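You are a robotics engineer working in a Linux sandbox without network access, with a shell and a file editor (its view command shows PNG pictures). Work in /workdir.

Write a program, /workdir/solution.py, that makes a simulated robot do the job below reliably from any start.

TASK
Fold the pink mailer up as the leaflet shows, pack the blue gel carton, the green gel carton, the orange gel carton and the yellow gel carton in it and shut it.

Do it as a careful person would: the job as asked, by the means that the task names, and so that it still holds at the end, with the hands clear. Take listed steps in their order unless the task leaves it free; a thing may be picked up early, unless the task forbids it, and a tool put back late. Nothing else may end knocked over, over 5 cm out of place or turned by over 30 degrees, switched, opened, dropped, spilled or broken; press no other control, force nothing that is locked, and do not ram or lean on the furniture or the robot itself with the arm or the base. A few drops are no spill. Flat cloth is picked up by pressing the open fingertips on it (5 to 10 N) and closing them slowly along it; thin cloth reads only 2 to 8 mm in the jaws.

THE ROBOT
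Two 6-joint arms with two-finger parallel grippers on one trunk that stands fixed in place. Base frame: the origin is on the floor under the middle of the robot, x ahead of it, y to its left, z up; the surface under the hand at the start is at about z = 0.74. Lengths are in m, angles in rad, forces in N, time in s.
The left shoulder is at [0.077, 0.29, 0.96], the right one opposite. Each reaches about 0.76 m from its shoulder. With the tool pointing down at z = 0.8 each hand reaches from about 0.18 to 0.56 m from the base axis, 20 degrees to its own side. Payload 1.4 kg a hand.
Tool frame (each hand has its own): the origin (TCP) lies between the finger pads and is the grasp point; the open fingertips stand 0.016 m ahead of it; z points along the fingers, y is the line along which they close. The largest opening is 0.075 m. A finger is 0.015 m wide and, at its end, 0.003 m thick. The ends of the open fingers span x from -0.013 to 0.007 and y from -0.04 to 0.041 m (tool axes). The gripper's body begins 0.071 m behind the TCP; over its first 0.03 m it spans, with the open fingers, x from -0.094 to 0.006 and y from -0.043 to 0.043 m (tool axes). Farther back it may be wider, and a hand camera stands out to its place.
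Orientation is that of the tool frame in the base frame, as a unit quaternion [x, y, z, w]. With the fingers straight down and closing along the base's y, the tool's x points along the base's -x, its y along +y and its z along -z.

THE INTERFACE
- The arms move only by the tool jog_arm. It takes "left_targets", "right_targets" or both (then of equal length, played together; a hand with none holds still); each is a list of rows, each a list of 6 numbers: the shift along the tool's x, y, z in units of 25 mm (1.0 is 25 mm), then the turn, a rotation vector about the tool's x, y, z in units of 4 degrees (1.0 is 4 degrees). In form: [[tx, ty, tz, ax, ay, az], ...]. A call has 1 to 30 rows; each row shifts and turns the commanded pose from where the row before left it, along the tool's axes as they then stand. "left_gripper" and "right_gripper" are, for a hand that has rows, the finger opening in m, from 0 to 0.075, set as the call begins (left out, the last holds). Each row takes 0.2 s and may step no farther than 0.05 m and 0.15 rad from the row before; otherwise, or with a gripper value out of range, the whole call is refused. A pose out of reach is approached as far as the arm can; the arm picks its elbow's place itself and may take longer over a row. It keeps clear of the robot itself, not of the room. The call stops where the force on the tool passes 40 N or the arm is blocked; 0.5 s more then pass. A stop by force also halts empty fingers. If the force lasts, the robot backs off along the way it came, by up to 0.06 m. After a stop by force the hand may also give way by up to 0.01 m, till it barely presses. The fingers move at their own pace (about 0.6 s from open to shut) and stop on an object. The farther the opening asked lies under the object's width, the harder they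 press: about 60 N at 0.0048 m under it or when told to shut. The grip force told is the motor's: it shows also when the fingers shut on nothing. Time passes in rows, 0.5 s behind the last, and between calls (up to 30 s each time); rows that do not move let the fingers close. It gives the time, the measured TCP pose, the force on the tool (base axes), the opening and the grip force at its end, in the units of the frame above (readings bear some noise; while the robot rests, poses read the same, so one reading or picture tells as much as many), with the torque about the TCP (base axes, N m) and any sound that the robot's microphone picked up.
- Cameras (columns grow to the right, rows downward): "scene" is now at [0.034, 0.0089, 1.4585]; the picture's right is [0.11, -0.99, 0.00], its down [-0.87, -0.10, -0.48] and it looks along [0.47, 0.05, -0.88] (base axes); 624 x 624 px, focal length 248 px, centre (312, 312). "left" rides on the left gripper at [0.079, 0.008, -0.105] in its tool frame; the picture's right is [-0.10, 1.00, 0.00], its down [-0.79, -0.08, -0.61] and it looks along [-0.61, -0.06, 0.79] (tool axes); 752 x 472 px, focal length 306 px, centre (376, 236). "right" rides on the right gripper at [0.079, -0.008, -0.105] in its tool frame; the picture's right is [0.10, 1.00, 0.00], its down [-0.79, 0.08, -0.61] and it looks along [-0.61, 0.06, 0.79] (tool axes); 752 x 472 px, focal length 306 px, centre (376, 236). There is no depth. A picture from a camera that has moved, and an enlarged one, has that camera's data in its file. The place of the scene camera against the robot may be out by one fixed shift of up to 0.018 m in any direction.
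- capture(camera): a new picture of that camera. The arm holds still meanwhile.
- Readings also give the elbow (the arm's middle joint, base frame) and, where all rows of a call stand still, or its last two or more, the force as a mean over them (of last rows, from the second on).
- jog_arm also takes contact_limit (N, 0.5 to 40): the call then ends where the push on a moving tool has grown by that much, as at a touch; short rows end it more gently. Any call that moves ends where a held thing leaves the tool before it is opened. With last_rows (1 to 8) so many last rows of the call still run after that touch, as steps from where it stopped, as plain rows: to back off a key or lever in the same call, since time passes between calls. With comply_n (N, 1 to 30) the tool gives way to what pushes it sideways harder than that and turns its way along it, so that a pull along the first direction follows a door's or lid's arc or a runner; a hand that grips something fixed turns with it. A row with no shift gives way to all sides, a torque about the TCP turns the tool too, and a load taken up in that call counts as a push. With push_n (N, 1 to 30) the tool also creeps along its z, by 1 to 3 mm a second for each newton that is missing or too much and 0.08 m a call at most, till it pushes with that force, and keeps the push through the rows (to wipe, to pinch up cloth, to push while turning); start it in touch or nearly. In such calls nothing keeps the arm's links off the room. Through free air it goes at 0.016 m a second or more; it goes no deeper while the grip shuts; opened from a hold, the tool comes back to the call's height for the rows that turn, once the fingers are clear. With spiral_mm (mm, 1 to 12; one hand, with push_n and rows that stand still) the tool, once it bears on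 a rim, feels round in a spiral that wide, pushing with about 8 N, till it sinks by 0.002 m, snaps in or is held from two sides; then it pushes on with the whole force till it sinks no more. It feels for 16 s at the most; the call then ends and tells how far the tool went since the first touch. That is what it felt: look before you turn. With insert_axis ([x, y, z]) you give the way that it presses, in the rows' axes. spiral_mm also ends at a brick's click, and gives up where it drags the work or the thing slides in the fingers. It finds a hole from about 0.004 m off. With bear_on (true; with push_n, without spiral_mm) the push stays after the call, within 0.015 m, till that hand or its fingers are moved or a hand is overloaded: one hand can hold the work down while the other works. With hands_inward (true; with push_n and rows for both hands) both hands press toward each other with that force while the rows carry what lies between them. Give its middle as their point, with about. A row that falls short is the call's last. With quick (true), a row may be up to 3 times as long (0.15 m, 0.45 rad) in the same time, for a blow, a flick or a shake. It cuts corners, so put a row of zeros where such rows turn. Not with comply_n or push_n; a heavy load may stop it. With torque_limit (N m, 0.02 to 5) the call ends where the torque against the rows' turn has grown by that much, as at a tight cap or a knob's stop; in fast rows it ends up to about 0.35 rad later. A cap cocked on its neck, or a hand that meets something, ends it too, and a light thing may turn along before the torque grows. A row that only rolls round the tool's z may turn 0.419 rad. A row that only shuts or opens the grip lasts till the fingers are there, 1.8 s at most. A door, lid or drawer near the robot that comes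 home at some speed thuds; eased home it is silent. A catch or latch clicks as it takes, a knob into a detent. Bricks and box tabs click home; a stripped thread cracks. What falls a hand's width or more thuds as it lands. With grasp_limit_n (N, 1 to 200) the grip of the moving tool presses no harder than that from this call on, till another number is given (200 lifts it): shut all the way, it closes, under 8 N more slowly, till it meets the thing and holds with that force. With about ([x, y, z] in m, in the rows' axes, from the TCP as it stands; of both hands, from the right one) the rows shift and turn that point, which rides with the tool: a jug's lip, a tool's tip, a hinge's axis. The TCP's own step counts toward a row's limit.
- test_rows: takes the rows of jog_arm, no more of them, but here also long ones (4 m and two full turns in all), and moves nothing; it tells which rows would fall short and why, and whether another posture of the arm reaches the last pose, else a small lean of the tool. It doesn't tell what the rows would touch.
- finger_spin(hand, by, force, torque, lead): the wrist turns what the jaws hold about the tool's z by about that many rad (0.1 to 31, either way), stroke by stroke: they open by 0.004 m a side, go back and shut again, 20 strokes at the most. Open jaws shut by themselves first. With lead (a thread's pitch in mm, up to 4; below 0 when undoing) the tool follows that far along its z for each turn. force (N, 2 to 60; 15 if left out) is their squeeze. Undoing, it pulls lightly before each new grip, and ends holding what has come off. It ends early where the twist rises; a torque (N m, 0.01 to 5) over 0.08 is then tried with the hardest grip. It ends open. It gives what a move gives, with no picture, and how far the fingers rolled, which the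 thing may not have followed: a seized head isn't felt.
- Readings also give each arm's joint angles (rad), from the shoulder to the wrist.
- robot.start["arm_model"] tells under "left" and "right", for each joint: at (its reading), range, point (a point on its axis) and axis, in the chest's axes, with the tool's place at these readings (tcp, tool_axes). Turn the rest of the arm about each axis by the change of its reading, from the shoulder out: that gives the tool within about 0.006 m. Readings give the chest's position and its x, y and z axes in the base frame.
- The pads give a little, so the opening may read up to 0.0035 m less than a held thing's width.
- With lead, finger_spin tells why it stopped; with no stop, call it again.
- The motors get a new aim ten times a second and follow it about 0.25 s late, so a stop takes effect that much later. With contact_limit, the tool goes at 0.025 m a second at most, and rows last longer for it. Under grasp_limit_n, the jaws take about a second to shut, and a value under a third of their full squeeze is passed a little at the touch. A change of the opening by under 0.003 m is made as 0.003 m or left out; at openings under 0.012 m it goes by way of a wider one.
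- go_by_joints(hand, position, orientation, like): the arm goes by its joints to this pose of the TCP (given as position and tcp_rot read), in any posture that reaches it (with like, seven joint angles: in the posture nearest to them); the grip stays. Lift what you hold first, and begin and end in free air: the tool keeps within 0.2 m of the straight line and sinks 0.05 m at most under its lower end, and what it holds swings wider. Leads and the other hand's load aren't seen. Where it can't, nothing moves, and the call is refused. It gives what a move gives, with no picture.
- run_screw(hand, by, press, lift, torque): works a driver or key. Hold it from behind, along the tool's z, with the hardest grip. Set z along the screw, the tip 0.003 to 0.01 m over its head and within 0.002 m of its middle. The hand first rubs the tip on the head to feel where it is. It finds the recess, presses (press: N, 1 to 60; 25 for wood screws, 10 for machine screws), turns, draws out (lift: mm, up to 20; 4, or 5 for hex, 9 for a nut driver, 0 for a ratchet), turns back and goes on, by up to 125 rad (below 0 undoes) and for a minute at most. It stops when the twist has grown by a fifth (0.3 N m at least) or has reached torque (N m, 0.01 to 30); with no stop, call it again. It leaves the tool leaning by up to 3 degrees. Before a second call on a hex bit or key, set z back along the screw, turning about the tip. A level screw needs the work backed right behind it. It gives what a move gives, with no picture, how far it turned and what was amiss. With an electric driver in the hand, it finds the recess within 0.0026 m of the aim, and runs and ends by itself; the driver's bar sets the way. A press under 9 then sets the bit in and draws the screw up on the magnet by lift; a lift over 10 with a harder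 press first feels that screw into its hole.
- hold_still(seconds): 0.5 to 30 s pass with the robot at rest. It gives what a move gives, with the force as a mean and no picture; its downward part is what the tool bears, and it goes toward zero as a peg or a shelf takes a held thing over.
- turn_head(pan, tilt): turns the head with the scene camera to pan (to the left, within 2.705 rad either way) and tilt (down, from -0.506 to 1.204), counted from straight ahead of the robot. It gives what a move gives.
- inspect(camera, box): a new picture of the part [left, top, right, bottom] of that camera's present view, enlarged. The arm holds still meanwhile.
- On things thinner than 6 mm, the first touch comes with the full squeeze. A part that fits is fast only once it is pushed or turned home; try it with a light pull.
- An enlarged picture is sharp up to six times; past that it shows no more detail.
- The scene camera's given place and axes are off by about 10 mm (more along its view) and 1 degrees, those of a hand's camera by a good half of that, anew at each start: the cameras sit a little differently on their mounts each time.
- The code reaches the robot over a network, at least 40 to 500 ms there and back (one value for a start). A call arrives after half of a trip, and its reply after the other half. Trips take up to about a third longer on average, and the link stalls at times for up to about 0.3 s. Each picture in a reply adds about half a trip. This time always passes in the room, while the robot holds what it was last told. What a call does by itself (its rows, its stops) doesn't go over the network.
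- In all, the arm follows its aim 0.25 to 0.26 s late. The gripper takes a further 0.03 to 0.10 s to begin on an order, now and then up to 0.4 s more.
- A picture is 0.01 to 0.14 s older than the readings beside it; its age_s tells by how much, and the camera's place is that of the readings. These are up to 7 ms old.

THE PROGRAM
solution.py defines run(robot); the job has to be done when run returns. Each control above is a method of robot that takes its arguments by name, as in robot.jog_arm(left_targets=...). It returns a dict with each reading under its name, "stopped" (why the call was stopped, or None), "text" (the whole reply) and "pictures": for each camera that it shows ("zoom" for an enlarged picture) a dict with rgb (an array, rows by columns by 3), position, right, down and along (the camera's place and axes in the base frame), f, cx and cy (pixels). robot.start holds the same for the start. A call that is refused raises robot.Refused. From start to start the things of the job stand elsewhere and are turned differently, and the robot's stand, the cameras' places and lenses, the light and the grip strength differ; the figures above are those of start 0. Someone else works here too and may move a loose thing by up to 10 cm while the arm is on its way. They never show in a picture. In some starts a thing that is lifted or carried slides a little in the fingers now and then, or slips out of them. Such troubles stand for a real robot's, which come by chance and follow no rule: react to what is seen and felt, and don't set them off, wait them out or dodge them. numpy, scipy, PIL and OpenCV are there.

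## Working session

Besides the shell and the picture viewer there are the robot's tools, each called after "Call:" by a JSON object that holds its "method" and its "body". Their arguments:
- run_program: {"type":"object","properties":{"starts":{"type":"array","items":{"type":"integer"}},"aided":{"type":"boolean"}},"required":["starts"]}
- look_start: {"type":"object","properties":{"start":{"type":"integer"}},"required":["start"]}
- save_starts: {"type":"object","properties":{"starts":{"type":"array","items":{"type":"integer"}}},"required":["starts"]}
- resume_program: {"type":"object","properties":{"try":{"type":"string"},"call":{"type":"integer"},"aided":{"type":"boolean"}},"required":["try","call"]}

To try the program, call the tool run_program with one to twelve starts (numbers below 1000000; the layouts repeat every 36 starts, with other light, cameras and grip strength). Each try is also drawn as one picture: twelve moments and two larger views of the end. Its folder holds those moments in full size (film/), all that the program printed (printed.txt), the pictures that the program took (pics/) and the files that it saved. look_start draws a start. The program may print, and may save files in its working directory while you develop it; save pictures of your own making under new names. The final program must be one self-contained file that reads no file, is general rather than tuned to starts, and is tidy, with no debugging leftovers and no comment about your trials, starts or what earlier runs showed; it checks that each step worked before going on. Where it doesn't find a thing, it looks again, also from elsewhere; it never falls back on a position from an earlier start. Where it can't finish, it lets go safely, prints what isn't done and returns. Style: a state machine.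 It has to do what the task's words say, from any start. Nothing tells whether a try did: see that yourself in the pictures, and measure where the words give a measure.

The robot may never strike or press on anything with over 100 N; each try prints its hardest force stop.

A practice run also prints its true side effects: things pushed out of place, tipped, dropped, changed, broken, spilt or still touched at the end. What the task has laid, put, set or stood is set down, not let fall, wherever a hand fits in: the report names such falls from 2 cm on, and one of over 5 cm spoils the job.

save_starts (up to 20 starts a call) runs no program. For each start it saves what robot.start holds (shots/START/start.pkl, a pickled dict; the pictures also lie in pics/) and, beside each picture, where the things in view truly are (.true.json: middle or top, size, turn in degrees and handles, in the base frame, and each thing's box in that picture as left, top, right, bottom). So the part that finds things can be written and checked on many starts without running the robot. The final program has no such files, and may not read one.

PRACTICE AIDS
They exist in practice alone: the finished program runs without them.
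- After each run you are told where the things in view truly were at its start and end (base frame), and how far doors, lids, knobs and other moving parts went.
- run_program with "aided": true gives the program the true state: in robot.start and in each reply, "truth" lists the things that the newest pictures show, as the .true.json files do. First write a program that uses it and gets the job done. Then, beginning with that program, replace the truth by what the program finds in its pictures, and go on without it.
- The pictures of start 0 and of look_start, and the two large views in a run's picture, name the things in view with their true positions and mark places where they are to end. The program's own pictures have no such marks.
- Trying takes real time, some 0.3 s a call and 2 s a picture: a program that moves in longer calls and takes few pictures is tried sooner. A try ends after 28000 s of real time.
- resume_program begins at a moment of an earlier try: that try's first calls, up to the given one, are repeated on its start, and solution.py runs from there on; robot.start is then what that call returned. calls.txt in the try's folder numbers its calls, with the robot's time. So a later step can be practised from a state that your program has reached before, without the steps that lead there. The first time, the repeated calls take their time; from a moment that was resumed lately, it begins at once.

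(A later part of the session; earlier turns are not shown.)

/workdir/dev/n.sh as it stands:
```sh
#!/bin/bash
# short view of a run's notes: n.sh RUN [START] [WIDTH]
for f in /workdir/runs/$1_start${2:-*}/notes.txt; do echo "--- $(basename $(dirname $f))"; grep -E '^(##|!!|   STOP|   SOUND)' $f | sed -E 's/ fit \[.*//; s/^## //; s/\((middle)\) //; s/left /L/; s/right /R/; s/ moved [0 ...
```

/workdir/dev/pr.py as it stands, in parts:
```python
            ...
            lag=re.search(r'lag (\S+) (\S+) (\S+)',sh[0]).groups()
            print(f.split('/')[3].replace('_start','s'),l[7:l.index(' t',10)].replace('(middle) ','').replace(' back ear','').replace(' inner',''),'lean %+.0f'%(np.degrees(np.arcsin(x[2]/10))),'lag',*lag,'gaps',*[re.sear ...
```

Call:
{"method": "run_program", "body": {"starts": [63,55,86,46,47,49,51,59,62,70,71], "aided": true}}

```text
start 63: the program ran to its end; ended at 3360 s after 1391 calls; force stops 0; side effects: none; picture: runs/082_start63/film.png
truly, at the start (base frame, m): pink mailer middle [0.347, 0.211, 0.741], turned -84.0 degrees; blue gel carton middle [0.495, -0.016, 0.766], turned -66.0 degrees; pink mailer inside top [0.351, 0.211, 0.743], turned -84.0 degrees; green gel carton middle [0.56, 0.008, 0.766], turned -71.0 degrees; orange gel carton middle [0.626, 0.033, 0.766], turned -68.0 degrees; yellow gel carton middle [0.691, 0.058, 0.766], turned -72.0 degrees; pink mailer left outer wall middle [0.332, 0.35, 0.741], turned to 0.0 degrees (shut 90.0, open 0.0); pink mailer left back ear middle [0.429, 0.355, 0.741], turned to 0.0 degrees (shut 90.0, open 0.0); pink mailer left wall top middle [0.329, 0.385, 0.741], turned to 0.0 degrees (shut 90.0, open 0.0); pink mailer back wall middle [0.445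, 0.221, 0.741], turned to -0.0 degrees (shut 90.0, open 0.0); pink mailer left front ear middle [0.237, 0.335, 0.741], turned to -0.0 degrees (shut 90.0, open 0.0); pink mailer left inner wall middle [0.325, 0.419, 0.741], turned to 0.0 degrees (shut 90.0, open 0.0); pink mailer front wall middle [0.25, 0.201, 0.741], turned to 0.0 degrees (shut 90.0, open 0.0); pink mailer left lid wing middle [0.529, 0.352, 0.741], turned to 0.0 degrees (shut 90.0, open 0.0); pink mailer lid middle [0.541, 0.232, 0.741], turned to 0.0 degrees (shut 90.0, open 0.0); pink mailer right outer wall middle [0.362, 0.072, 0.741], turned to 0.0 degrees (shut 90.0, open 0.0)
truly, at the end (base frame, m): pink mailer middle [0.37, 0.04, 0.741], turned -89.0 degrees; blue gel carton middle [0.37, 0.016, 0.761], turned 1.0 degrees; pink mailer inside top [0.374, 0.04, 0.743], turned -89.0 degrees; green gel carton middle [0.373, -0.029, 0.761], turned 3.0 degrees; orange gel carton middle [0.369, 0.113, 0.761], turned 0.0 degrees; yellow gel carton middle [0.368, 0.064, 0.761], turned 1.0 degrees; teal face towel middle [0.11, 0.703, 0.762], its own corners [[0.125, 0.82, 0.745], [0.134, 0.686, 0.743], [0.179, 0.725, 0.753], [-0.039, 0.713, 0.743]], 24% lying open
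truly, parts that move: pink mailer left outer wall turns from 90 (shut) to 0 (open) degrees: 0 at the start, -0.1 to 90.4 on the way, 89.6 at the end; pink mailer left back ear turns from 90 (shut) to 0 (open) degrees: 0 at the start, -2.3 to 154 on the way, 89.6 at the end; pink mailer left wall top turns from 90 (shut) to 0 (open) degrees: 0 at the start, -0.1 to 99 on the way, 80.2 at the end; pink mailer back wall turns from 90 (shut) to 0 (open) degrees: -0 at the start, -0 to 136 on the way, 91.2 at the end; pink mailer left front ear turns from 90 (shut) to 0 (open) degrees: -0 at the start, -5.5 to 150.6 on the way, 89.6 at the end; pink mailer left inner wall turns from 90 (shut) to 0 (open) degrees: 0 at the start, -0.1 to 108.1 on the way, 99.1 at the end; pink mailer front wall turns from 90 (shut) to 0 (open) degrees: 0 at the start, 0 to 138.4 on the way, 89.3 at the end; pink mailer left lid wing turns from 90 (shut) to 0 (open) degrees: 0 at the start, 0 to 152.1 on the way, 90 at the end
Done: the mailer is folded, packed and shut.
t 3359 cpu 466 mem 374

start 55: the program ran to its end; ended at 2328 s after 1218 calls; force stops 0; side effects: none; picture: runs/082_start55/film.png
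truly, at the start (base frame, m): pink mailer middle [0.305, 0.147, 0.741], turned -35.0 degrees; blue gel carton middle [0.718, -0.013, 0.766], turned 45.0 degrees; pink mailer inside top [0.308, 0.15, 0.743], turned -35.0 degrees; green gel carton middle [0.671, 0.038, 0.766], turned 40.0 degrees; orange gel carton middle [0.624, 0.09, 0.766], turned 43.0 degrees; yellow gel carton middle [0.577, 0.142, 0.766], turned 39.0 degrees; pink mailer back wall middle [0.361, 0.227, 0.741], turned to -0.0 degrees (shut 90.0, open 0.0); pink mailer left back ear middle [0.25, 0.303, 0.741], turned to 0.0 degrees (shut 90.0, open 0.0); pink mailer right front ear middle [0.361, -0.01, 0.741], turned to -0.0 degrees (shut 90.0, open 0.0); pink mailer front wall middle [0.249, 0.066, 0.741], turned to 0.0 degrees (shut 90.0, open 0.0); pink mailer lid middle [0.416, 0.306, 0.741], turned to 0.0 degrees (shut 90.0, open 0.0); pink mailer left outer wall middle [0.19, 0.227, 0.741], turned to 0.0 degrees (shut 90.0, open 0.0); pink mailer left lid wing middle [0.318, 0.376, 0.741], turned to 0.0 degrees (shut 90.0, open 0.0); pink mailer right back ear middle [0.471, 0.149, 0.741], turned to 0.0 degrees (shut 90.0, open 0.0); pink mailer right outer wall middle [0.42, 0.067, 0.741], turned to 0.0 degrees (shut 90.0, open 0.0); pink mailer right lid wing middle [0.516, 0.239, 0.741], turned to 0.0 degrees (shut 90.0, open 0.0)
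truly, at the end (base frame, m): pink mailer middle [0.395, 0.061, 0.741], turned -82.0 degrees; blue gel carton middle [0.382, 0.128, 0.761], turned 7.0 degrees; pink mailer inside top [0.399, 0.061, 0.743], turned -82.0 degrees; green gel carton middle [0.398, -0.004, 0.761], turned 8.0 degrees; orange gel carton middle [0.624, 0.09, 0.766], turned 43.0 degrees; yellow gel carton middle [0.591, 0.133, 0.766], turned 47.0 degrees; teal face towel middle [0.146, 0.668, 0.762], its own corners [[0.16, 0.785, 0.745], [0.169, 0.65, 0.743], [0.214, 0.69, 0.753], [-0.003, 0.678, 0.743]], 24% lying open; pink mailer left wall top middle [0.381, 0.165, 0.805], turned to 80.2 degrees (shut 90.0, open 0.0); pink mailer left front ear middle [0.344, 0.16, 0.772], turned to 89.6 degrees (shut 90.0, open 0.0); pink mailer left outer wall middle [0.38, 0.168, 0.773], turned to 89.6 degrees (shut 90.0, open 0.0); pink mailer left lid wing middle [0.443, 0.164, 0.875], turned to 91.3 degrees (shut 90.0, open 0.0); pink mailer left inner wall middle [0.381, 0.161, 0.775], turned to 99.1 degrees (shut 90.0, open 0.0)
truly, parts that move: pink mailer back wall turns from 90 (shut) to 0 (open) degrees: -0 at the start, -0 to 135.8 on the way, 89.2 at the end; pink mailer left back ear turns from 90 (shut) to 0 (open) degrees: 0 at the start, -1.3 to 153.3 on the way, 89.6 at the end; pink mailer right front ear turns from 90 (shut) to 0 (open) degrees: -0 at the start, -5.6 to 150.6 on the way, 89.6 at the end; pink mailer front wall turns from 90 (shut) to 0 (open) degrees: 0 at the start, 0 to 138.5 on the way, 89.5 at the end; pink mailer lid turns from 90 (shut) to 0 (open) degrees: 0 at the start, -29.1 to 1.7 on the way, -14.3 at the end; pink mailer left outer wall turns from 90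 (shut) to 0 (open) degrees: 0 at the start, -1.3 to 90.4 on the way, 89.6 at the end; pink mailer left lid wing turns from 90 (shut) to 0 (open) degrees: 0 at the start, 0 to 155.2 on the way, 91.3 at the end; pink mailer right back ear turns from 90 (shut) to 0 (open) degrees: 0 at the start, -14.9 to 149.2 on the way, 89.6 at the end
Not done: stopped in pack; the mailer is not shut; cartons not packed: orange, yellow.
t 2310 cpu 209 mem 378

start 86: the program ran to its end; ended at 2995 s after 1277 calls; force stops 1, the hardest at 46 N; side effects: none; picture: runs/082_start86/film.png
truly, at the start (base frame, m): pink mailer middle [0.267, 0.203, 0.741], turned -10.0 degrees; blue gel carton middle [0.512, -0.044, 0.766], turned -54.0 degrees; pink mailer inside top [0.268, 0.207, 0.743], turned -10.0 degrees; green gel carton middle [0.571, -0.007, 0.766], turned -59.0 degrees; orange gel carton middle [0.63, 0.031, 0.766], turned -56.0 degrees; yellow gel carton middle [0.689, 0.068, 0.766], turned -60.0 degrees; pink mailer right outer wall middle [0.405, 0.179, 0.741], turned to 0.0 degrees (shut 90.0, open 0.0); pink mailer back wall middle [0.284, 0.3, 0.741], turned to -0.0 degrees (shut 90.0, open 0.0); pink mailer right back ear middle [0.417, 0.275, 0.741], turned to 0.0 degrees (shut 90.0, open 0.0); pink mailer right wall top middle [0.44, 0.173, 0.741], turned to 0.0 degrees (shut 90.0, open 0.0); pink mailer front wall middle [0.25, 0.107, 0.741], turned to 0.0 degrees (shut 90.0, open 0.0); pink mailer right front ear middle [0.383, 0.085, 0.741], turned to -0.0 degrees (shut 90.0, open 0.0); pink mailer right inner wall middle [0.473, 0.167, 0.741], turned to 0.0 degrees (shut 90.0, open 0.0); pink mailer right lid wing middle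 [0.42, 0.376, 0.741], turned to 0.0 degrees (shut 90.0, open 0.0); pink mailer lid middle [0.301, 0.395, 0.741], turned to 0.0 degrees (shut 90.0, open 0.0); pink mailer left lid wing middle [0.182, 0.417, 0.741], turned to 0.0 degrees (shut 90.0, open 0.0)
truly, at the end (base frame, m): pink mailer middle [0.361, 0.056, 0.741], turned -106.0 degrees; blue gel carton middle [0.37, 0.036, 0.761], turned 168.0 degrees; orange gel carton middle [0.376, 0.127, 0.761], turned -18.0 degrees; yellow gel carton middle [0.366, 0.083, 0.761], turned -17.0 degrees; teal face towel middle [0.146, 0.668, 0.762], its own corners [[0.16, 0.785, 0.745], [0.169, 0.65, 0.743], [0.214, 0.69, 0.753], [-0.003, 0.678, 0.743]], 24% lying open
truly, parts that move: pink mailer right outer wall turns from 90 (shut) to 0 (open) degrees: 0 at the start, 0 to 90.1 on the way, 89.6 at the end; pink mailer back wall turns from 90 (shut) to 0 (open) degrees: -0 at the start, -0.1 to 137.6 on the way, 91.2 at the end; pink mailer right back ear turns from 90 (shut) to 0 (open) degrees: 0 at the start, -1.2 to 150.2 on the way, 89.6 at the end; pink mailer right wall top turns from 90 (shut) to 0 (open) degrees: 0 at the start, -0.1 to 94 on the way, 80.6 at the end; pink mailer front wall turns from 90 (shut) to 0 (open) degrees: 0 at the start, 0 to 138.5 on the way, 89.3 at the end; pink mailer right front ear turns from 90 (shut) to 0 (open) degrees: -0 at the start, -5.6 to 144.3 on the way, 89.6 at the end; pink mailer right inner wall turns from 90 (shut) to 0 (open) degrees: 0 at the start, 0 to 112.1 on the way, 98.7 at the end; pink mailer right lid wing turns from 90 (shut) to 0 (open) degrees: 0 at the start, 0 to 152.4 on the way, 89.1 at the end
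Done: the mailer is folded, packed and shut.
t 2993 cpu 295 mem 369

start 46: the program ran to its end; ended at 2429 s after 1239 calls; force stops 0; side effects: none; picture: runs/082_start46/film.png
truly, at the start (base frame, m): pink mailer middle [0.283, 0.174, 0.741], turned -18.0 degrees; blue gel carton middle [0.726, 0.073, 0.766], turned 146.0 degrees; pink mailer inside top [0.284, 0.177, 0.743], turned -18.0 degrees; green gel carton middle [0.683, 0.017, 0.766], turned 141.0 degrees; orange gel carton middle [0.64, -0.038, 0.766], turned 144.0 degrees; yellow gel carton middle [0.598, -0.094, 0.766], turned 140.0 degrees; pink mailer right front ear middle [0.381, 0.039, 0.741], turned to -0.0 degrees (shut 90.0, open 0.0); pink mailer front wall middle [0.252, 0.081, 0.741], turned to 0.0 degrees (shut 90.0, open 0.0); pink mailer back wall middle [0.314, 0.267, 0.741], turned to -0.0 degrees (shut 90.0, open 0.0); pink mailer right outer wall middle [0.416, 0.13, 0.741], turned to 0.0 degrees (shut 90.0, open 0.0); pink mailer left outer wall middle [0.15, 0.218, 0.741], turned to 0.0 degrees (shut 90.0, open 0.0); pink mailer right wall top middle [0.449, 0.119, 0.741], turned to 0.0 degrees (shut 90.0, open 0.0); pink mailer right back ear middle [0.441, 0.223, 0.741], turned to 0.0 degrees (shut 90.0, open 0.0); pink mailer left back ear middle [0.185, 0.308, 0.741], turned to 0.0 degrees (shut 90.0, open 0.0); pink mailer right inner wall middle [0.481, 0.108, 0.741], turned to 0.0 degrees (shut 90.0, open 0.0); pink mailer lid middle [0.344, 0.358, 0.741], turned to 0.0 degrees (shut 90.0, open 0.0)
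truly, at the end (base frame, m): pink mailer middle [0.366, 0.06, 0.741], turned -90.0 degrees; blue gel carton middle [0.365, 0.087, 0.761], turned -180.0 degrees; orange gel carton middle [0.363, 0.134, 0.761], turned 178.0 degrees; teal face towel middle [0.181, 0.632, 0.762], its own corners [[0.196, 0.749, 0.745], [0.204, 0.615, 0.743], [0.249, 0.655, 0.753], [0.032, 0.642, 0.743]], 24% lying open; pink mailer left front ear middle [0.329, 0.165, 0.772], turned to 89.6 degrees (shut 90.0, open 0.0); pink mailer left wall top middle [0.366, 0.165, 0.805], turned to 80.1 degrees (shut 90.0, open 0.0); pink mailer left outer wall middle [0.366, 0.169, 0.773], turned to 89.6 degrees (shut 90.0, open 0.0)
truly, parts that move: pink mailer right front ear turns from 90 (shut) to 0 (open) degrees: -0 at the start, -6.5 to 148 on the way, 89.6 at the end; pink mailer front wall turns from 90 (shut) to 0 (open) degrees: 0 at the start, 0 to 139 on the way, 89.4 at the end; pink mailer back wall turns from 90 (shut) to 0 (open) degrees: -0 at the start, -0.1 to 138.8 on the way, 91.2 at the end; pink mailer right outer wall turns from 90 (shut) to 0 (open) degrees: 0 at the start, 0 to 90.4 on the way, 89.6 at the end; pink mailer left outer wall turns from 90 (shut) to 0 (open) degrees: 0 at the start, -0.3 to 90.4 on the way, 89.6 at the end; pink mailer right wall top turns from 90 (shut) to 0 (open) degrees: 0 at the start, -0.2 to 99.1 on the way, 80.3 at the end; pink mailer right back ear turns from 90 (shut) to 0 (open) degrees: 0 at the start, -1.3 to 147.8 on the way, 89.6 at the end; pink mailer left back ear turns from 90 (shut) to 0 (open) degrees: 0 at the start, -19.7 to 153 on the way, 89.6 at the end
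Done: the mailer is folded, packed and shut.
t 2429 cpu 214 mem 373

start 47: the program ran to its end; ended at 2469 s after 1095 calls; force stops 0; side effects: none; picture: runs/082_start47/film.png
truly, at the start (base frame, m): pink mailer middle [0.316, 0.192, 0.741], turned -28.0 degrees; blue gel carton middle [0.568, -0.181, 0.766], turned -10.0 degrees; pink mailer inside top [0.318, 0.196, 0.743], turned -28.0 degrees; green gel carton middle [0.584, -0.113, 0.766], turned -15.0 degrees; orange gel carton middle [0.6, -0.044, 0.766], turned -12.0 degrees; yellow gel carton middle [0.616, 0.024, 0.766], turned -16.0 degrees; pink mailer front wall middle [0.27, 0.106, 0.741], turned to 0.0 degrees (shut 90.0, open 0.0); pink mailer right front ear middle [0.39, 0.044, 0.741], turned to -0.0 degrees (shut 90.0, open 0.0); pink mailer left outer wall middle [0.192, 0.258, 0.741], turned to 0.0 degrees (shut 90.0, open 0.0); pink mailer back wall middle [0.362, 0.279, 0.741], turned to -0.0 degrees (shut 90.0, open 0.0); pink mailer left back ear middle [0.242, 0.341, 0.741], turned to 0.0 degrees (shut 90.0, open 0.0); carton board middle [0.592, -0.078, 0.744], turned -13.0 degrees; pink mailer right outer wall middle [0.44, 0.127, 0.741], turned to 0.0 degrees (shut 90.0, open 0.0); pink mailer right wall top middle [0.471, 0.111, 0.741], turned to 0.0 degrees (shut 90.0, open 0.0); pink mailer right back ear middle [0.48, 0.215, 0.741], turned to 0.0 degrees (shut 90.0, open 0.0); pink mailer lid middle [0.407, 0.364, 0.741], turned to 0.0 degrees (shut 90.0, open 0.0)
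truly, at the end (base frame, m): pink mailer middle [0.355, 0.097, 0.741], turned -90.0 degrees; yellow gel carton middle [0.358, 0.121, 0.761], turned 1.0 degrees; teal face towel middle [0.181, 0.703, 0.762], its own corners [[0.196, 0.82, 0.745], [0.204, 0.686, 0.743], [0.249, 0.725, 0.753], [0.032, 0.713, 0.743]], 24% lying open; pink mailer left front ear middle [0.317, 0.202, 0.772], turned to 89.6 degrees (shut 90.0, open 0.0); pink mailer left wall top middle [0.354, 0.202, 0.805], turned to 80.2 degrees (shut 90.0, open 0.0); pink mailer left outer wall middle [0.354, 0.206, 0.773], turned to 89.6 degrees (shut 90.0, open 0.0); pink mailer left inner wall middle [0.354, 0.199, 0.775], turned to 99.1 degrees (shut 90.0, open 0.0); pink mailer left lid wing middle [0.354, 0.194, 0.779], turned to 90.8 degrees (shut 90.0, open 0.0)
truly, parts that move: pink mailer front wall turns from 90 (shut) to 0 (open) degrees: 0 at the start, 0 to 138.7 on the way, 89.3 at the end; pink mailer right front ear turns from 90 (shut) to 0 (open) degrees: -0 at the start, -5.9 to 150.6 on the way, 89.6 at the end; pink mailer left outer wall turns from 90 (shut) to 0 (open) degrees: 0 at the start, -0.1 to 90.4 on the way, 89.6 at the end; pink mailer back wall turns from 90 (shut) to 0 (open) degrees: -0 at the start, -0.1 to 138.6 on the way, 91.2 at the end; pink mailer left back ear turns from 90 (shut) to 0 (open) degrees: 0 at the start, -18.8 to 151.7 on the way, 89.6 at the end; pink mailer right outer wall turns from 90 (shut) to 0 (open) degrees: 0 at the start, -0.1 to 90.4 on the way, 89.6 at the end; pink mailer right wall top turns from 90 (shut) to 0 (open) degrees: 0 at the start, 0 to 99.2 on the way, 81 at the end; pink mailer right back ear turns from 90 (shut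) to 0 (open) degrees: 0 at the start, -1.3 to 150 on the way, 89.6 at the end
Done: the mailer is folded, packed and shut.
t 2467 cpu 123 mem 367

start 49: the program ran to its end; ended at 2231 s after 1122 calls; force stops 0; side effects: none; picture: runs/082_start49/film.png
truly, at the start (base frame, m): pink mailer middle [0.304, 0.177, 0.741], turned -26.0 degrees; blue gel carton middle [0.615, -0.243, 0.766], turned 9.0 degrees; pink mailer inside top [0.306, 0.181, 0.743], turned -26.0 degrees; green gel carton middle [0.607, -0.173, 0.766], turned 4.0 degrees; orange gel carton middle [0.599, -0.103, 0.766], turned 7.0 degrees; yellow gel carton middle [0.592, -0.034, 0.766], turned 3.0 degrees; pink mailer back wall middle [0.347, 0.266, 0.741], turned to -0.0 degrees (shut 90.0, open 0.0); pink mailer right outer wall middle [0.43, 0.117, 0.741], turned to 0.0 degrees (shut 90.0, open 0.0); pink mailer right back ear middle [0.468, 0.206, 0.741], turned to 0.0 degrees (shut 90.0, open 0.0); pink mailer right wall top middle [0.462, 0.101, 0.741], turned to 0.0 degrees (shut 90.0, open 0.0); pink mailer front wall middle [0.262, 0.089, 0.741], turned to 0.0 degrees (shut 90.0, open 0.0); pink mailer right front ear middle [0.384, 0.032, 0.741], turned to -0.0 degrees (shut 90.0, open 0.0); pink mailer right inner wall middle [0.493, 0.086, 0.741], turned to 0.0 degrees (shut 90.0, open 0.0); pink mailer lid middle [0.389, 0.353, 0.741], turned to 0.0 degrees (shut 90.0, open 0.0); pink mailer right lid wing middle [0.498, 0.301, 0.741], turned to 0.0 degrees (shut 90.0, open 0.0); pink mailer left outer wall middle [0.178, 0.238, 0.741], turned to 0.0 degrees (shut 90.0, open 0.0)
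truly, at the end (base frame, m): pink mailer middle [0.39, 0.059, 0.741], turned -91.0 degrees; blue gel carton middle [0.381, -0.009, 0.761], turned 0.0 degrees; orange gel carton middle [0.389, 0.036, 0.761], turned -1.0 degrees; yellow gel carton middle [0.389, 0.084, 0.761], turned -1.0 degrees; teal face towel middle [0.181, 0.632, 0.762], its own corners [[0.196, 0.749, 0.745], [0.204, 0.615, 0.743], [0.249, 0.655, 0.753], [0.032, 0.642, 0.743]], 24% lying open; pink mailer left front ear middle [0.355, 0.164, 0.772], turned to 89.6 degrees (shut 90.0, open 0.0); pink mailer left wall top middle [0.392, 0.164, 0.805], turned to 80.7 degrees (shut 90.0, open 0.0)
truly, parts that move: pink mailer back wall turns from 90 (shut) to 0 (open) degrees: -0 at the start, -0 to 138.6 on the way, 91 at the end; pink mailer right outer wall turns from 90 (shut) to 0 (open) degrees: 0 at the start, -0.1 to 90.6 on the way, 89.6 at the end; pink mailer right back ear turns from 90 (shut) to 0 (open) degrees: 0 at the start, -1.3 to 154.4 on the way, 89.6 at the end; pink mailer right wall top turns from 90 (shut) to 0 (open) degrees: 0 at the start, 0 to 95.8 on the way, 80.6 at the end; pink mailer front wall turns from 90 (shut) to 0 (open) degrees: 0 at the start, 0 to 138.9 on the way, 89.3 at the end; pink mailer right front ear turns from 90 (shut) to 0 (open) degrees: -0 at the start, -6.3 to 147.2 on the way, 89.6 at the end; pink mailer right inner wall turns from 90 (shut) to 0 (open) degrees: 0 at the start, 0 to 98.8 on the way, 98.7 at the end; pink mailer lid turns from 90 (shut) to 0 (open) degrees: 0 at the start, -32.2 to 91 on the way, 91 at the end
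Done: the mailer is folded, packed and shut.
t 2231 cpu 139 mem 363

start 51: the program ran to its end; ended at 2699 s after 1336 calls; force stops 0; side effects: none; picture: runs/082_start51/film.png
truly, at the start (base frame, m): pink mailer middle [0.351, 0.223, 0.741], turned -74.0 degrees; blue gel carton middle [0.557, 0.03, 0.766], turned -136.0 degrees; pink mailer inside top [0.355, 0.224, 0.743], turned -74.0 degrees; green gel carton middle [0.604, -0.022, 0.766], turned -141.0 degrees; orange gel carton middle [0.65, -0.075, 0.766], turned -138.0 degrees; yellow gel carton middle [0.697, -0.127, 0.766], turned -142.0 degrees; pink mailer front wall middle [0.257, 0.195, 0.741], turned to 0.0 degrees (shut 90.0, open 0.0); pink mailer right outer wall middle [0.391, 0.089, 0.741], turned to 0.0 degrees (shut 90.0, open 0.0); pink mailer back wall middle [0.445, 0.251, 0.741], turned to -0.0 degrees (shut 90.0, open 0.0); pink mailer right front ear middle [0.296, 0.066, 0.741], turned to -0.0 degrees (shut 90.0, open 0.0); pink mailer right wall top middle [0.401, 0.055, 0.741], turned to 0.0 degrees (shut 90.0, open 0.0); pink mailer right back ear middle [0.482, 0.121, 0.741], turned to 0.0 degrees (shut 90.0, open 0.0); pink mailer right inner wall middle [0.41, 0.023, 0.741], turned to 0.0 degrees (shut 90.0, open 0.0); pink mailer left outer wall middle [0.311, 0.357, 0.741], turned to 0.0 degrees (shut 90.0, open 0.0); pink mailer left front ear middle [0.22, 0.325, 0.741], turned to -0.0 degrees (shut 90.0, open 0.0); pink mailer left back ear middle [0.405, 0.38, 0.741], turned to 0.0 degrees (shut 90.0, open 0.0)
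truly, at the end (base frame, m): pink mailer middle [0.339, 0.066, 0.741], turned -77.0 degrees; blue gel carton middle [0.332, 0.084, 0.761], turned -167.0 degrees; pink mailer inside top [0.343, 0.066, 0.743], turned -77.0 degrees; teal face towel middle [0.181, 0.703, 0.762], its own corners [[0.196, 0.82, 0.745], [0.204, 0.686, 0.743], [0.249, 0.725, 0.753], [0.032, 0.713, 0.743]], 24% lying open; pink mailer left wall top middle [0.316, 0.168, 0.805], turned to 80.1 degrees (shut 90.0, open 0.0); pink mailer left front ear middle [0.28, 0.16, 0.772], turned to 89.6 degrees (shut 90.0, open 0.0); pink mailer left outer wall middle [0.315, 0.171, 0.773], turned to 89.6 degrees (shut 90.0, open 0.0); pink mailer left inner wall middle [0.317, 0.165, 0.775], turned to 99.1 degrees (shut 90.0, open 0.0); pink mailer left lid wing middle [0.318, 0.161, 0.779], turned to 89.4 degrees (shut 90.0, open 0.0); pink mailer left back ear middle [0.351, 0.176, 0.771], turned to 89.6 degrees (shut 90.0, open 0.0)
truly, parts that move: pink mailer front wall turns from 90 (shut) to 0 (open) degrees: 0 at the start, 0 to 138.7 on the way, 89.4 at the end; pink mailer right outer wall turns from 90 (shut) to 0 (open) degrees: 0 at the start, -0.1 to 90.4 on the way, 89.6 at the end; pink mailer back wall turns from 90 (shut) to 0 (open) degrees: -0 at the start, -0 to 137.5 on the way, 91.2 at the end; pink mailer right front ear turns from 90 (shut) to 0 (open) degrees: -0 at the start, -5.9 to 150.8 on the way, 89.6 at the end; pink mailer right wall top turns from 90 (shut) to 0 (open) degrees: 0 at the start, -0.1 to 99 on the way, 81.6 at the end; pink mailer right back ear turns from 90 (shut) to 0 (open) degrees: 0 at the start, -1.1 to 152.4 on the way, 89.6 at the end; pink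 mailer right inner wall turns from 90 (shut) to 0 (open) degrees: 0 at the start, 0 to 102.3 on the way, 97.6 at the end; pink mailer left outer wall turns from 90 (shut) to 0 (open) degrees: 0 at the start, -0.1 to 90.4 on the way, 89.6 at the end
Done: the mailer is folded, packed and shut.
t 2698 cpu 212 mem 363

start 59: the program ran to its end; ended at 2529 s after 1231 calls; force stops 0; side effects: none; picture: runs/082_start59/film.png
truly, at the start (base frame, m): pink mailer middle [0.314, 0.207, 0.741], turned -37.0 degrees; blue gel carton middle [0.581, 0.038, 0.766], turned -164.0 degrees; pink mailer inside top [0.317, 0.21, 0.743], turned -37.0 degrees; green gel carton middle [0.596, -0.031, 0.766], turned -169.0 degrees; orange gel carton middle [0.611, -0.099, 0.766], turned -166.0 degrees; yellow gel carton middle [0.627, -0.167, 0.766], turned -170.0 degrees; pink mailer front wall middle [0.256, 0.128, 0.741], turned to 0.0 degrees (shut 90.0, open 0.0); pink mailer right front ear middle [0.364, 0.048, 0.741], turned to -0.0 degrees (shut 90.0, open 0.0); pink mailer right outer wall middle [0.426, 0.122, 0.741], turned to 0.0 degrees (shut 90.0, open 0.0); pink mailer back wall middle [0.373, 0.285, 0.741], turned to -0.0 degrees (shut 90.0, open 0.0); pink mailer left outer wall middle [0.203, 0.291, 0.741], turned to 0.0 degrees (shut 90.0, open 0.0); pink mailer right wall top middle [0.454, 0.101, 0.741], turned to 0.0 degrees (shut 90.0, open 0.0); pink mailer left wall top middle [0.175, 0.312, 0.741], turned to 0.0 degrees (shut 90.0, open 0.0); pink mailer right back ear middle [0.48, 0.203, 0.741], turned to 0.0 degrees (shut 90.0, open 0.0); pink mailer right inner wall middle [0.482, 0.081, 0.741], turned to 0.0 degrees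 (shut 90.0, open 0.0); pink mailer left back ear middle [0.265, 0.365, 0.741], turned to 0.0 degrees (shut 90.0, open 0.0)
truly, at the end (base frame, m): pink mailer middle [0.432, 0.103, 0.741], turned -81.0 degrees; blue gel carton middle [0.424, 0.122, 0.761], turned -172.0 degrees; pink mailer inside top [0.436, 0.103, 0.743], turned -81.0 degrees; green gel carton middle [0.426, 0.074, 0.761], turned -170.0 degrees; orange gel carton middle [0.418, 0.169, 0.761], turned -171.0 degrees; yellow gel carton middle [0.429, 0.028, 0.761], turned -171.0 degrees; teal face towel middle [0.181, 0.703, 0.762], its own corners [[0.196, 0.82, 0.745], [0.204, 0.686, 0.743], [0.249, 0.725, 0.753], [0.032, 0.713, 0.743]], 24% lying open
truly, parts that move: pink mailer front wall turns from 90 (shut) to 0 (open) degrees: 0 at the start, 0 to 138.5 on the way, 91 at the end; pink mailer right front ear turns from 90 (shut) to 0 (open) degrees: -0 at the start, -5.6 to 147.1 on the way, 89.6 at the end; pink mailer right outer wall turns from 90 (shut) to 0 (open) degrees: 0 at the start, -0.1 to 90.4 on the way, 89.7 at the end; pink mailer back wall turns from 90 (shut) to 0 (open) degrees: -0 at the start, -0 to 137.9 on the way, 91.2 at the end; pink mailer left outer wall turns from 90 (shut) to 0 (open) degrees: 0 at the start, -0.2 to 90.4 on the way, 89.6 at the end; pink mailer right wall top turns from 90 (shut) to 0 (open) degrees: 0 at the start, 0 to 97.3 on the way, 80.2 at the end; pink mailer left wall top turns from 90 (shut) to 0 (open) degrees: 0 at the start, 0 to 99.3 on the way, 80.3 at the end; pink mailer right back ear turns from 90 (shut) to 0 (open) degrees: 0 at the start, -1.3 to 150.8 on the way, 89.6 at the end
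Done: the mailer is folded, packed and shut.
t 2529 cpu 166 mem 362

start 62: the program ran to its end; ended at 2830 s after 1387 calls; force stops 1, the hardest at 40 N; side effects: none; picture: runs/082_start62/film.png
truly, at the start (base frame, m): pink mailer middle [0.355, 0.173, 0.741], turned -26.0 degrees; blue gel carton middle [0.5, -0.135, 0.766], turned -48.0 degrees; pink mailer inside top [0.357, 0.177, 0.743], turned -26.0 degrees; green gel carton middle [0.554, -0.091, 0.766], turned -53.0 degrees; orange gel carton middle [0.608, -0.046, 0.766], turned -50.0 degrees; yellow gel carton middle [0.663, -0.002, 0.766], turned -54.0 degrees; pink mailer back wall middle [0.398, 0.262, 0.741], turned to -0.0 degrees (shut 90.0, open 0.0); pink mailer front wall middle [0.313, 0.085, 0.741], turned to 0.0 degrees (shut 90.0, open 0.0); pink mailer left outer wall middle [0.229, 0.234, 0.741], turned to 0.0 degrees (shut 90.0, open 0.0); pink mailer left back ear middle [0.276, 0.319, 0.741], turned to 0.0 degrees (shut 90.0, open 0.0); pink mailer left wall top middle [0.198, 0.249, 0.741], turned to 0.0 degrees (shut 90.0, open 0.0); pink mailer left front ear middle [0.192, 0.144, 0.741], turned to -0.0 degrees (shut 90.0, open 0.0); pink mailer right outer wall middle [0.482, 0.113, 0.741], turned to 0.0 degrees (shut 90.0, open 0.0); pink mailer right back ear middle [0.519, 0.202, 0.741], turned to 0.0 degrees (shut 90.0, open 0.0); pink mailer lid middle [0.439, 0.349, 0.741], turned to 0.0 degrees (shut 90.0, open 0.0); pink mailer right front ear middle [0.435, 0.028, 0.741], turned to -0.0 degrees (shut 90.0, open 0.0)
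truly, at the end (base frame, m): pink mailer middle [0.356, 0.028, 0.741], turned -68.0 degrees; blue gel carton middle [0.382, -0.04, 0.761], turned 21.0 degrees; green gel carton middle [0.326, 0.092, 0.761], turned -159.0 degrees; orange gel carton middle [0.364, 0.009, 0.761], turned 23.0 degrees; yellow gel carton middle [0.343, 0.05, 0.761], turned 23.0 degrees; teal face towel middle [0.181, 0.632, 0.762], its own corners [[0.196, 0.749, 0.745], [0.204, 0.615, 0.743], [0.249, 0.655, 0.753], [0.032, 0.642, 0.743]], 24% lying open
truly, parts that move: pink mailer back wall turns from 90 (shut) to 0 (open) degrees: -0 at the start, -0 to 135.6 on the way, 91.2 at the end; pink mailer front wall turns from 90 (shut) to 0 (open) degrees: 0 at the start, 0 to 139.1 on the way, 89.4 at the end; pink mailer left outer wall turns from 90 (shut) to 0 (open) degrees: 0 at the start, -0.8 to 90.4 on the way, 89.6 at the end; pink mailer left back ear turns from 90 (shut) to 0 (open) degrees: 0 at the start, 0 to 150.5 on the way, 89.6 at the end; pink mailer left wall top turns from 90 (shut) to 0 (open) degrees: 0 at the start, -0.7 to 99.1 on the way, 80.2 at the end; pink mailer left front ear turns from 90 (shut) to 0 (open) degrees: -0 at the start, -6.7 to 151.4 on the way, 89.6 at the end; pink mailer right outer wall turns from 90 (shut) to 0 (open) degrees: 0 at the start, -1.1 to 91 on the way, 89.6 at the end; pink mailer right back ear turns from 90 (shut) to 0 (open) degrees: 0 at the start, -14.8 to 149.7 on the way, 89.6 at the end
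Done: the mailer is folded, packed and shut.
t 2829 cpu 227 mem 382

start 70: the program ran to its end; ended at 2895 s after 1263 calls; force stops 1, the hardest at 40 N; side effects: none; picture: runs/082_start70/film.png
truly, at the start (base frame, m): pink mailer middle [0.366, 0.163, 0.741], turned -16.0 degrees; blue gel carton middle [0.681, 0.011, 0.766], turned 146.0 degrees; pink mailer inside top [0.367, 0.167, 0.743], turned -16.0 degrees; green gel carton middle [0.638, -0.045, 0.766], turned 141.0 degrees; orange gel carton middle [0.596, -0.101, 0.766], turned 144.0 degrees; yellow gel carton middle [0.554, -0.156, 0.766], turned 140.0 degrees; pink mailer front wall middle [0.338, 0.069, 0.741], turned to 0.0 degrees (shut 90.0, open 0.0); pink mailer left outer wall middle [0.231, 0.202, 0.741], turned to 0.0 degrees (shut 90.0, open 0.0); pink mailer left front ear middle [0.209, 0.108, 0.741], turned to -0.0 degrees (shut 90.0, open 0.0); pink mailer left wall top middle [0.198, 0.212, 0.741], turned to 0.0 degrees (shut 90.0, open 0.0); pink mailer back wall middle [0.393, 0.257, 0.741], turned to -0.0 degrees (shut 90.0, open 0.0); pink mailer left back ear middle [0.263, 0.294, 0.741], turned to 0.0 degrees (shut 90.0, open 0.0); pink mailer left inner wall middle [0.165, 0.222, 0.741], turned to 0.0 degrees (shut 90.0, open 0.0); pink mailer right front ear middle [0.468, 0.032, 0.741], turned to -0.0 degrees (shut 90.0, open 0.0); pink mailer right outer wall middle [0.5, 0.124, 0.741], turned to 0.0 degrees (shut 90.0, open 0.0); pink mailer right wall top middle [0.533, 0.114, 0.741], turned to 0.0 degrees (shut 90.0, open 0.0)
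truly, at the end (base frame, m): pink mailer middle [0.355, 0.067, 0.741], turned -88.0 degrees; blue gel carton middle [0.357, 0.092, 0.761], turned -179.0 degrees; teal face towel middle [0.252, 0.632, 0.762], its own corners [[0.266, 0.749, 0.745], [0.275, 0.615, 0.743], [0.32, 0.655, 0.753], [0.103, 0.642, 0.743]], 24% lying open; pink mailer left front ear middle [0.315, 0.171, 0.772], turned to 89.6 degrees (shut 90.0, open 0.0); pink mailer left wall top middle [0.352, 0.173, 0.805], turned to 79.7 degrees (shut 90.0, open 0.0); pink mailer left outer wall middle [0.352, 0.176, 0.773], turned to 89.6 degrees (shut 90.0, open 0.0)
truly, parts that move: pink mailer front wall turns from 90 (shut) to 0 (open) degrees: 0 at the start, 0 to 138.7 on the way, 89.4 at the end; pink mailer left outer wall turns from 90 (shut) to 0 (open) degrees: 0 at the start, -0.1 to 90.4 on the way, 89.6 at the end; pink mailer left front ear turns from 90 (shut) to 0 (open) degrees: -0 at the start, -5.9 to 152.2 on the way, 89.6 at the end; pink mailer left wall top turns from 90 (shut) to 0 (open) degrees: 0 at the start, 0 to 99 on the way, 79.7 at the end; pink mailer back wall turns from 90 (shut) to 0 (open) degrees: -0 at the start, -0.1 to 137.2 on the way, 91.1 at the end; pink mailer left back ear turns from 90 (shut) to 0 (open) degrees: 0 at the start, -20.5 to 151 on the way, 89.6 at the end; pink mailer left inner wall turns from 90 (shut) to 0 (open) degrees: 0 at the start, 0 to 110.7 on the way, 99.5 at the end; pink mailer right front ear turns from 90 (shut) to 0 (open) degrees: -0 at the start, -5.9 to 149.9 on the way, 89.6 at the end
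Done: the mailer is folded, packed and shut.
t 2893 cpu 200 mem 371

start 71: the program ran to its end; ended at 2589 s after 1202 calls; force stops 0; side effects: none; picture: runs/082_start71/film.png
truly, at the start (base frame, m): pink mailer middle [0.298, 0.206, 0.741], turned -53.0 degrees; blue gel carton middle [0.596, -0.014, 0.766], turned -163.0 degrees; pink mailer inside top [0.301, 0.208, 0.743], turned -53.0 degrees; green gel carton middle [0.613, -0.082, 0.766], turned -168.0 degrees; orange gel carton middle [0.629, -0.15, 0.766], turned -165.0 degrees; yellow gel carton middle [0.646, -0.218, 0.766], turned -169.0 degrees; pink mailer front wall middle [0.22, 0.147, 0.741], turned to 0.0 degrees (shut 90.0, open 0.0); pink mailer right outer wall middle [0.382, 0.094, 0.741], turned to 0.0 degrees (shut 90.0, open 0.0); pink mailer back wall middle [0.376, 0.265, 0.741], turned to -0.0 degrees (shut 90.0, open 0.0); pink mailer right front ear middle [0.302, 0.04, 0.741], turned to -0.0 degrees (shut 90.0, open 0.0); pink mailer right wall top middle [0.403, 0.066, 0.741], turned to 0.0 degrees (shut 90.0, open 0.0); pink mailer left outer wall middle [0.213, 0.317, 0.741], turned to 0.0 degrees (shut 90.0, open 0.0); pink mailer right back ear middle [0.456, 0.157, 0.741], turned to 0.0 degrees (shut 90.0, open 0.0); pink mailer right inner wall middle [0.424, 0.039, 0.741], turned to 0.0 degrees (shut 90.0, open 0.0); pink mailer left wall top middle [0.192, 0.345, 0.741], turned to 0.0 degrees (shut 90.0, open 0.0); pink mailer left back ear middle [0.293, 0.372, 0.741], turned to 0.0 degrees (shut 90.0, open 0.0)
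truly, at the end (base frame, m): pink mailer middle [0.377, 0.067, 0.741], turned -92.0 degrees; blue gel carton middle [0.377, 0.094, 0.761], turned 177.0 degrees; yellow gel carton middle [0.374, -0.004, 0.761], turned -180.0 degrees; teal face towel middle [0.181, 0.632, 0.762], its own corners [[0.196, 0.749, 0.745], [0.204, 0.615, 0.743], [0.249, 0.655, 0.753], [0.032, 0.642, 0.743]], 24% lying open; pink mailer left front ear middle [0.344, 0.174, 0.772], turned to 89.6 degrees (shut 90.0, open 0.0); pink mailer left wall top middle [0.381, 0.172, 0.805], turned to 80.1 degrees (shut 90.0, open 0.0)
truly, parts that move: pink mailer front wall turns from 90 (shut) to 0 (open) degrees: 0 at the start, 0 to 138.8 on the way, 89.4 at the end; pink mailer right outer wall turns from 90 (shut) to 0 (open) degrees: 0 at the start, -0.1 to 90.4 on the way, 89.6 at the end; pink mailer back wall turns from 90 (shut) to 0 (open) degrees: -0 at the start, -0 to 137.7 on the way, 90.5 at the end; pink mailer right front ear turns from 90 (shut) to 0 (open) degrees: -0 at the start, -6.2 to 147.1 on the way, 89.6 at the end; pink mailer right wall top turns from 90 (shut) to 0 (open) degrees: 0 at the start, 0 to 99.3 on the way, 80.4 at the end; pink mailer left outer wall turns from 90 (shut) to 0 (open) degrees: 0 at the start, -0.1 to 90.4 on the way, 89.6 at the end; pink mailer right back ear turns from 90 (shut) to 0 (open) degrees: 0 at the start, -1.2 to 152.5 on the way, 89.6 at the end; pink mailer right inner wall turns from 90 (shut) to 0 (open) degrees: 0 at the start, -0.1 to 110.2 on the way, 98.8 at the end
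Done: the mailer is folded, packed and shut.
t 2588 cpu 140 mem 363
```

```bash
cd /workdir; bash dev/n.sh 082 55 170 | tail -32; grep -n "carton" runs/082_start55/notes.txt | cut -c1-150 | tail -20
```

```text
c820 lift side (left) LR 0.0 -> Lo=50 Li=23 | (397,83,11) pos [12.  8.]
c839 curl side (left) L 0.0 -> Lo=45 Lt=45 Li=16 | (393,81,11) pos [12.  8.]
   SOUND click, click
c900 roll side (left) LR 0.2 -> F=89 B=91 Lo=90 Lt=81 Li=99 | (394,81,11) pos [12.  8.]
c935 fold tuck RL 0.0 -> lid=-16 tuck=71 | (394,81,11) pos [12.  8.]
c982 fold wing (Rwing) RL 0.0 -> tuck=69 Rw=92 | (395,81,11) pos [12.  8.]
c1027 fold wing (Lwing) LR 0.0 -> Lw=92 | (395,81,11) pos [12.  8.]
!! Trouble in pack: the carton is not in the fingers
   STOP stopped in row 3 (Lhand): the held thing left the tool; the commanded pose is now the measured one
c1049 fetch yellow L 0.1 ->  | (395,81,11) pos [12.  8.]
c1089 fetch green R 0.2 ->  | (395,81,11) pos [12.  8.]
c1121 pack green L 0.0 ->  | (395,81,11) pos [12.  8.]
c1152 fetch blue R 0.2 ->  | (395,81,11) pos [12.  8.]
c1182 pack blue L 0.0 ->  | (395,81,11) pos [12.  8.]
!! Trouble in pack: no carton can be reached
c1182 (look) ->  | (395,81,11) pos [12.  8.]
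!! Trouble in pack: no carton can be reached
c1182 (look) ->  | (395,81,11) pos [12.  8.]
!! Trouble in pack: no carton can be reached
c1182 (look) ->  | (395,81,11) pos [12.  8.]
!! Trouble in pack: no carton can be reached
c1182 (look) ->  | (395,81,11) pos [12.  8.]
!! Trouble in pack: no carton can be reached
c1182 (look) ->  | (395,81,11) pos [12.  8.]
!! Trouble in pack: no carton can be reached
c1182 (look) ->  | (395,81,11) pos [12.  8.]
!! Trouble in pack: no carton can be reached
c1182 (look) ->  | (395,81,11) pos [12.  8.]
!! Trouble in pack: no carton can be reached
c1182 (look) ->  | (395,81,11) pos [12.  8.]
!! Trouble in pack: no carton can be reached
!! Not done: stopped in pack; the mailer is not shut; cartons not packed: orange, yellow.
5:   cartons [[2.0, 39.0], [-1.0, 37.0], [-3.0, 33.0], [1.0, 32.0]]
28:   cartons [[1.0, 38.0], [-1.0, 36.0], [-3.0, 32.0], [-6.0, 29.0]]
337:   carton [571.3 171.3 766. ] hand [ 4.  -3.7] -0 true [-16.5  -8.4] -4
340:!! Trouble in pack: the carton is not in the fingers
345:   carton [571.3 171.3 766. ] hand [  8.6 -21.1] 7 true [-12.3 -24.5] 4
348:   carton [670.   73.5 766. ] hand [2.3 3.5] 3 true [-24.2  -9.2] -4
357:   carton [385.3 277.2 758. ] hand [-1.5  1.2] -1 true [-3.9 -7.2] -3
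366:   carton [719.  25. 766.] hand [ 1.  -3.9] -2 true [-28.2  -7.5] -4
375:   carton [ 428.2 -116.9  758. ] hand [-2.7  2.7] 1 true [18.6 15.9] -3
382:!! Trouble in pack: no carton can be reached
384:!! Trouble in pack: no carton can be reached
386:!! Trouble in pack: no carton can be reached
388:!! Trouble in pack: no carton can be reached
390:!! Trouble in pack: no carton can be reached
392:!! Trouble in pack: no carton can be reached
394:!! Trouble in pack: no carton can be reached
396:!! Trouble in pack: no carton can be reached
398:!! Trouble in pack: no carton can be reached
399:!! Not done: stopped in pack; the mailer is not shut; cartons not packed: orange, yellow.
```

```bash
cd /workdir; for s in 63 86 46 47 49 51 59 62 70 71; do echo "-- $s: $(grep -c '^##' runs/082_start$s/notes.txt) looks; $(grep '^##' runs/082_start$s/notes.txt | sed -E 's/^## c[0-9]+ //; s/ [LR]+ [0-9.]+ ->.*//; s/ \(middle\)//' | grep -v '^drag\|^(look' | sort | uniq -c | awk '$1>1' | tr -s ' ' | tr '\n' ';') drags $(grep -c '^## .*drag' runs/082_start$s/notes.txt)"; grep '^!! Trouble' runs/082_start$s/notes.txt | cut -c1-150; done; grep -h '^## .*drag to.* LR' runs/082*/notes.txt | cut -c1-100
```

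```text
-- 63: 42 looks;  drags 14
-- 86: 36 looks;  2 fold tuck; 2 fold wing (right wing); 2 pack green; drags 6
!! Trouble in fold_lid: the panel does not give way
!! Trouble in pack: the arm was stopped: stopped in row 2 (left hand): the force on the tool passed its limit at 46 N (the readings are from after the
-- 46: 36 looks;  2 pry front; drags 6
-- 47: 30 looks;  drags 4
-- 49: 32 looks;  drags 5
-- 51: 41 looks;  2 pry side (right inner); drags 14
-- 59: 36 looks;  2 close; 2 pack orange; 2 pry front; drags 6
!! Trouble in pack: the arm was stopped: stopped in row 9 (right hand): the held thing left the tool; the commanded pose is now the measured one
-- 62: 40 looks;  2 roll first side (right); 2 roll side (left); drags 8
!! Trouble in fold_walls: the fingers missed the card
!! Trouble in fold_sides: the side wall is stuck
!! Trouble in fold_sides: the arm was stopped: stopped in row 1 (right hand): the force on the tool passed its limit at 40 N (the readings are from af
-- 70: 36 looks;  drags 7
!! Trouble in fold_sides: the arm was stopped: stopped in row 1 (right hand): the force on the tool passed its limit at 40 N (the readings are from af
!! Trouble in pack: the arm was stopped: stopped in row 7 (left hand): the held thing left the tool; the commanded pose is now the measured one
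-- 71: 33 looks;  2 fold ear (right front ear); 2 pack blue; drags 4
!! Trouble in pack: the arm was stopped: stopped in row 24 (right hand): the held thing left the tool; the commanded pose is now the measured one
## c92 drag to [360. 160.  90.] LR 0.0 ->  | (336,162,79) moved 24 d0.01
## c337 drag to [400. 220.  80.] LR 0.1 ->  | (386,227,74) moved 16 d0.01
## c94 drag to [260. 300.  10.] LR 0.0 ->  | (267,262,23) moved 38 d0.02 pos [-6. -2.]
## c131 drag to [260. 300.  10.] LR 0.0 ->  | (259,283,17) moved 17 d0.03 pos [-8. -2.]
## c99 drag to [400. 180.  90.] LR 0.0 ->  | (368,177,72) moved 32 d0.01
```

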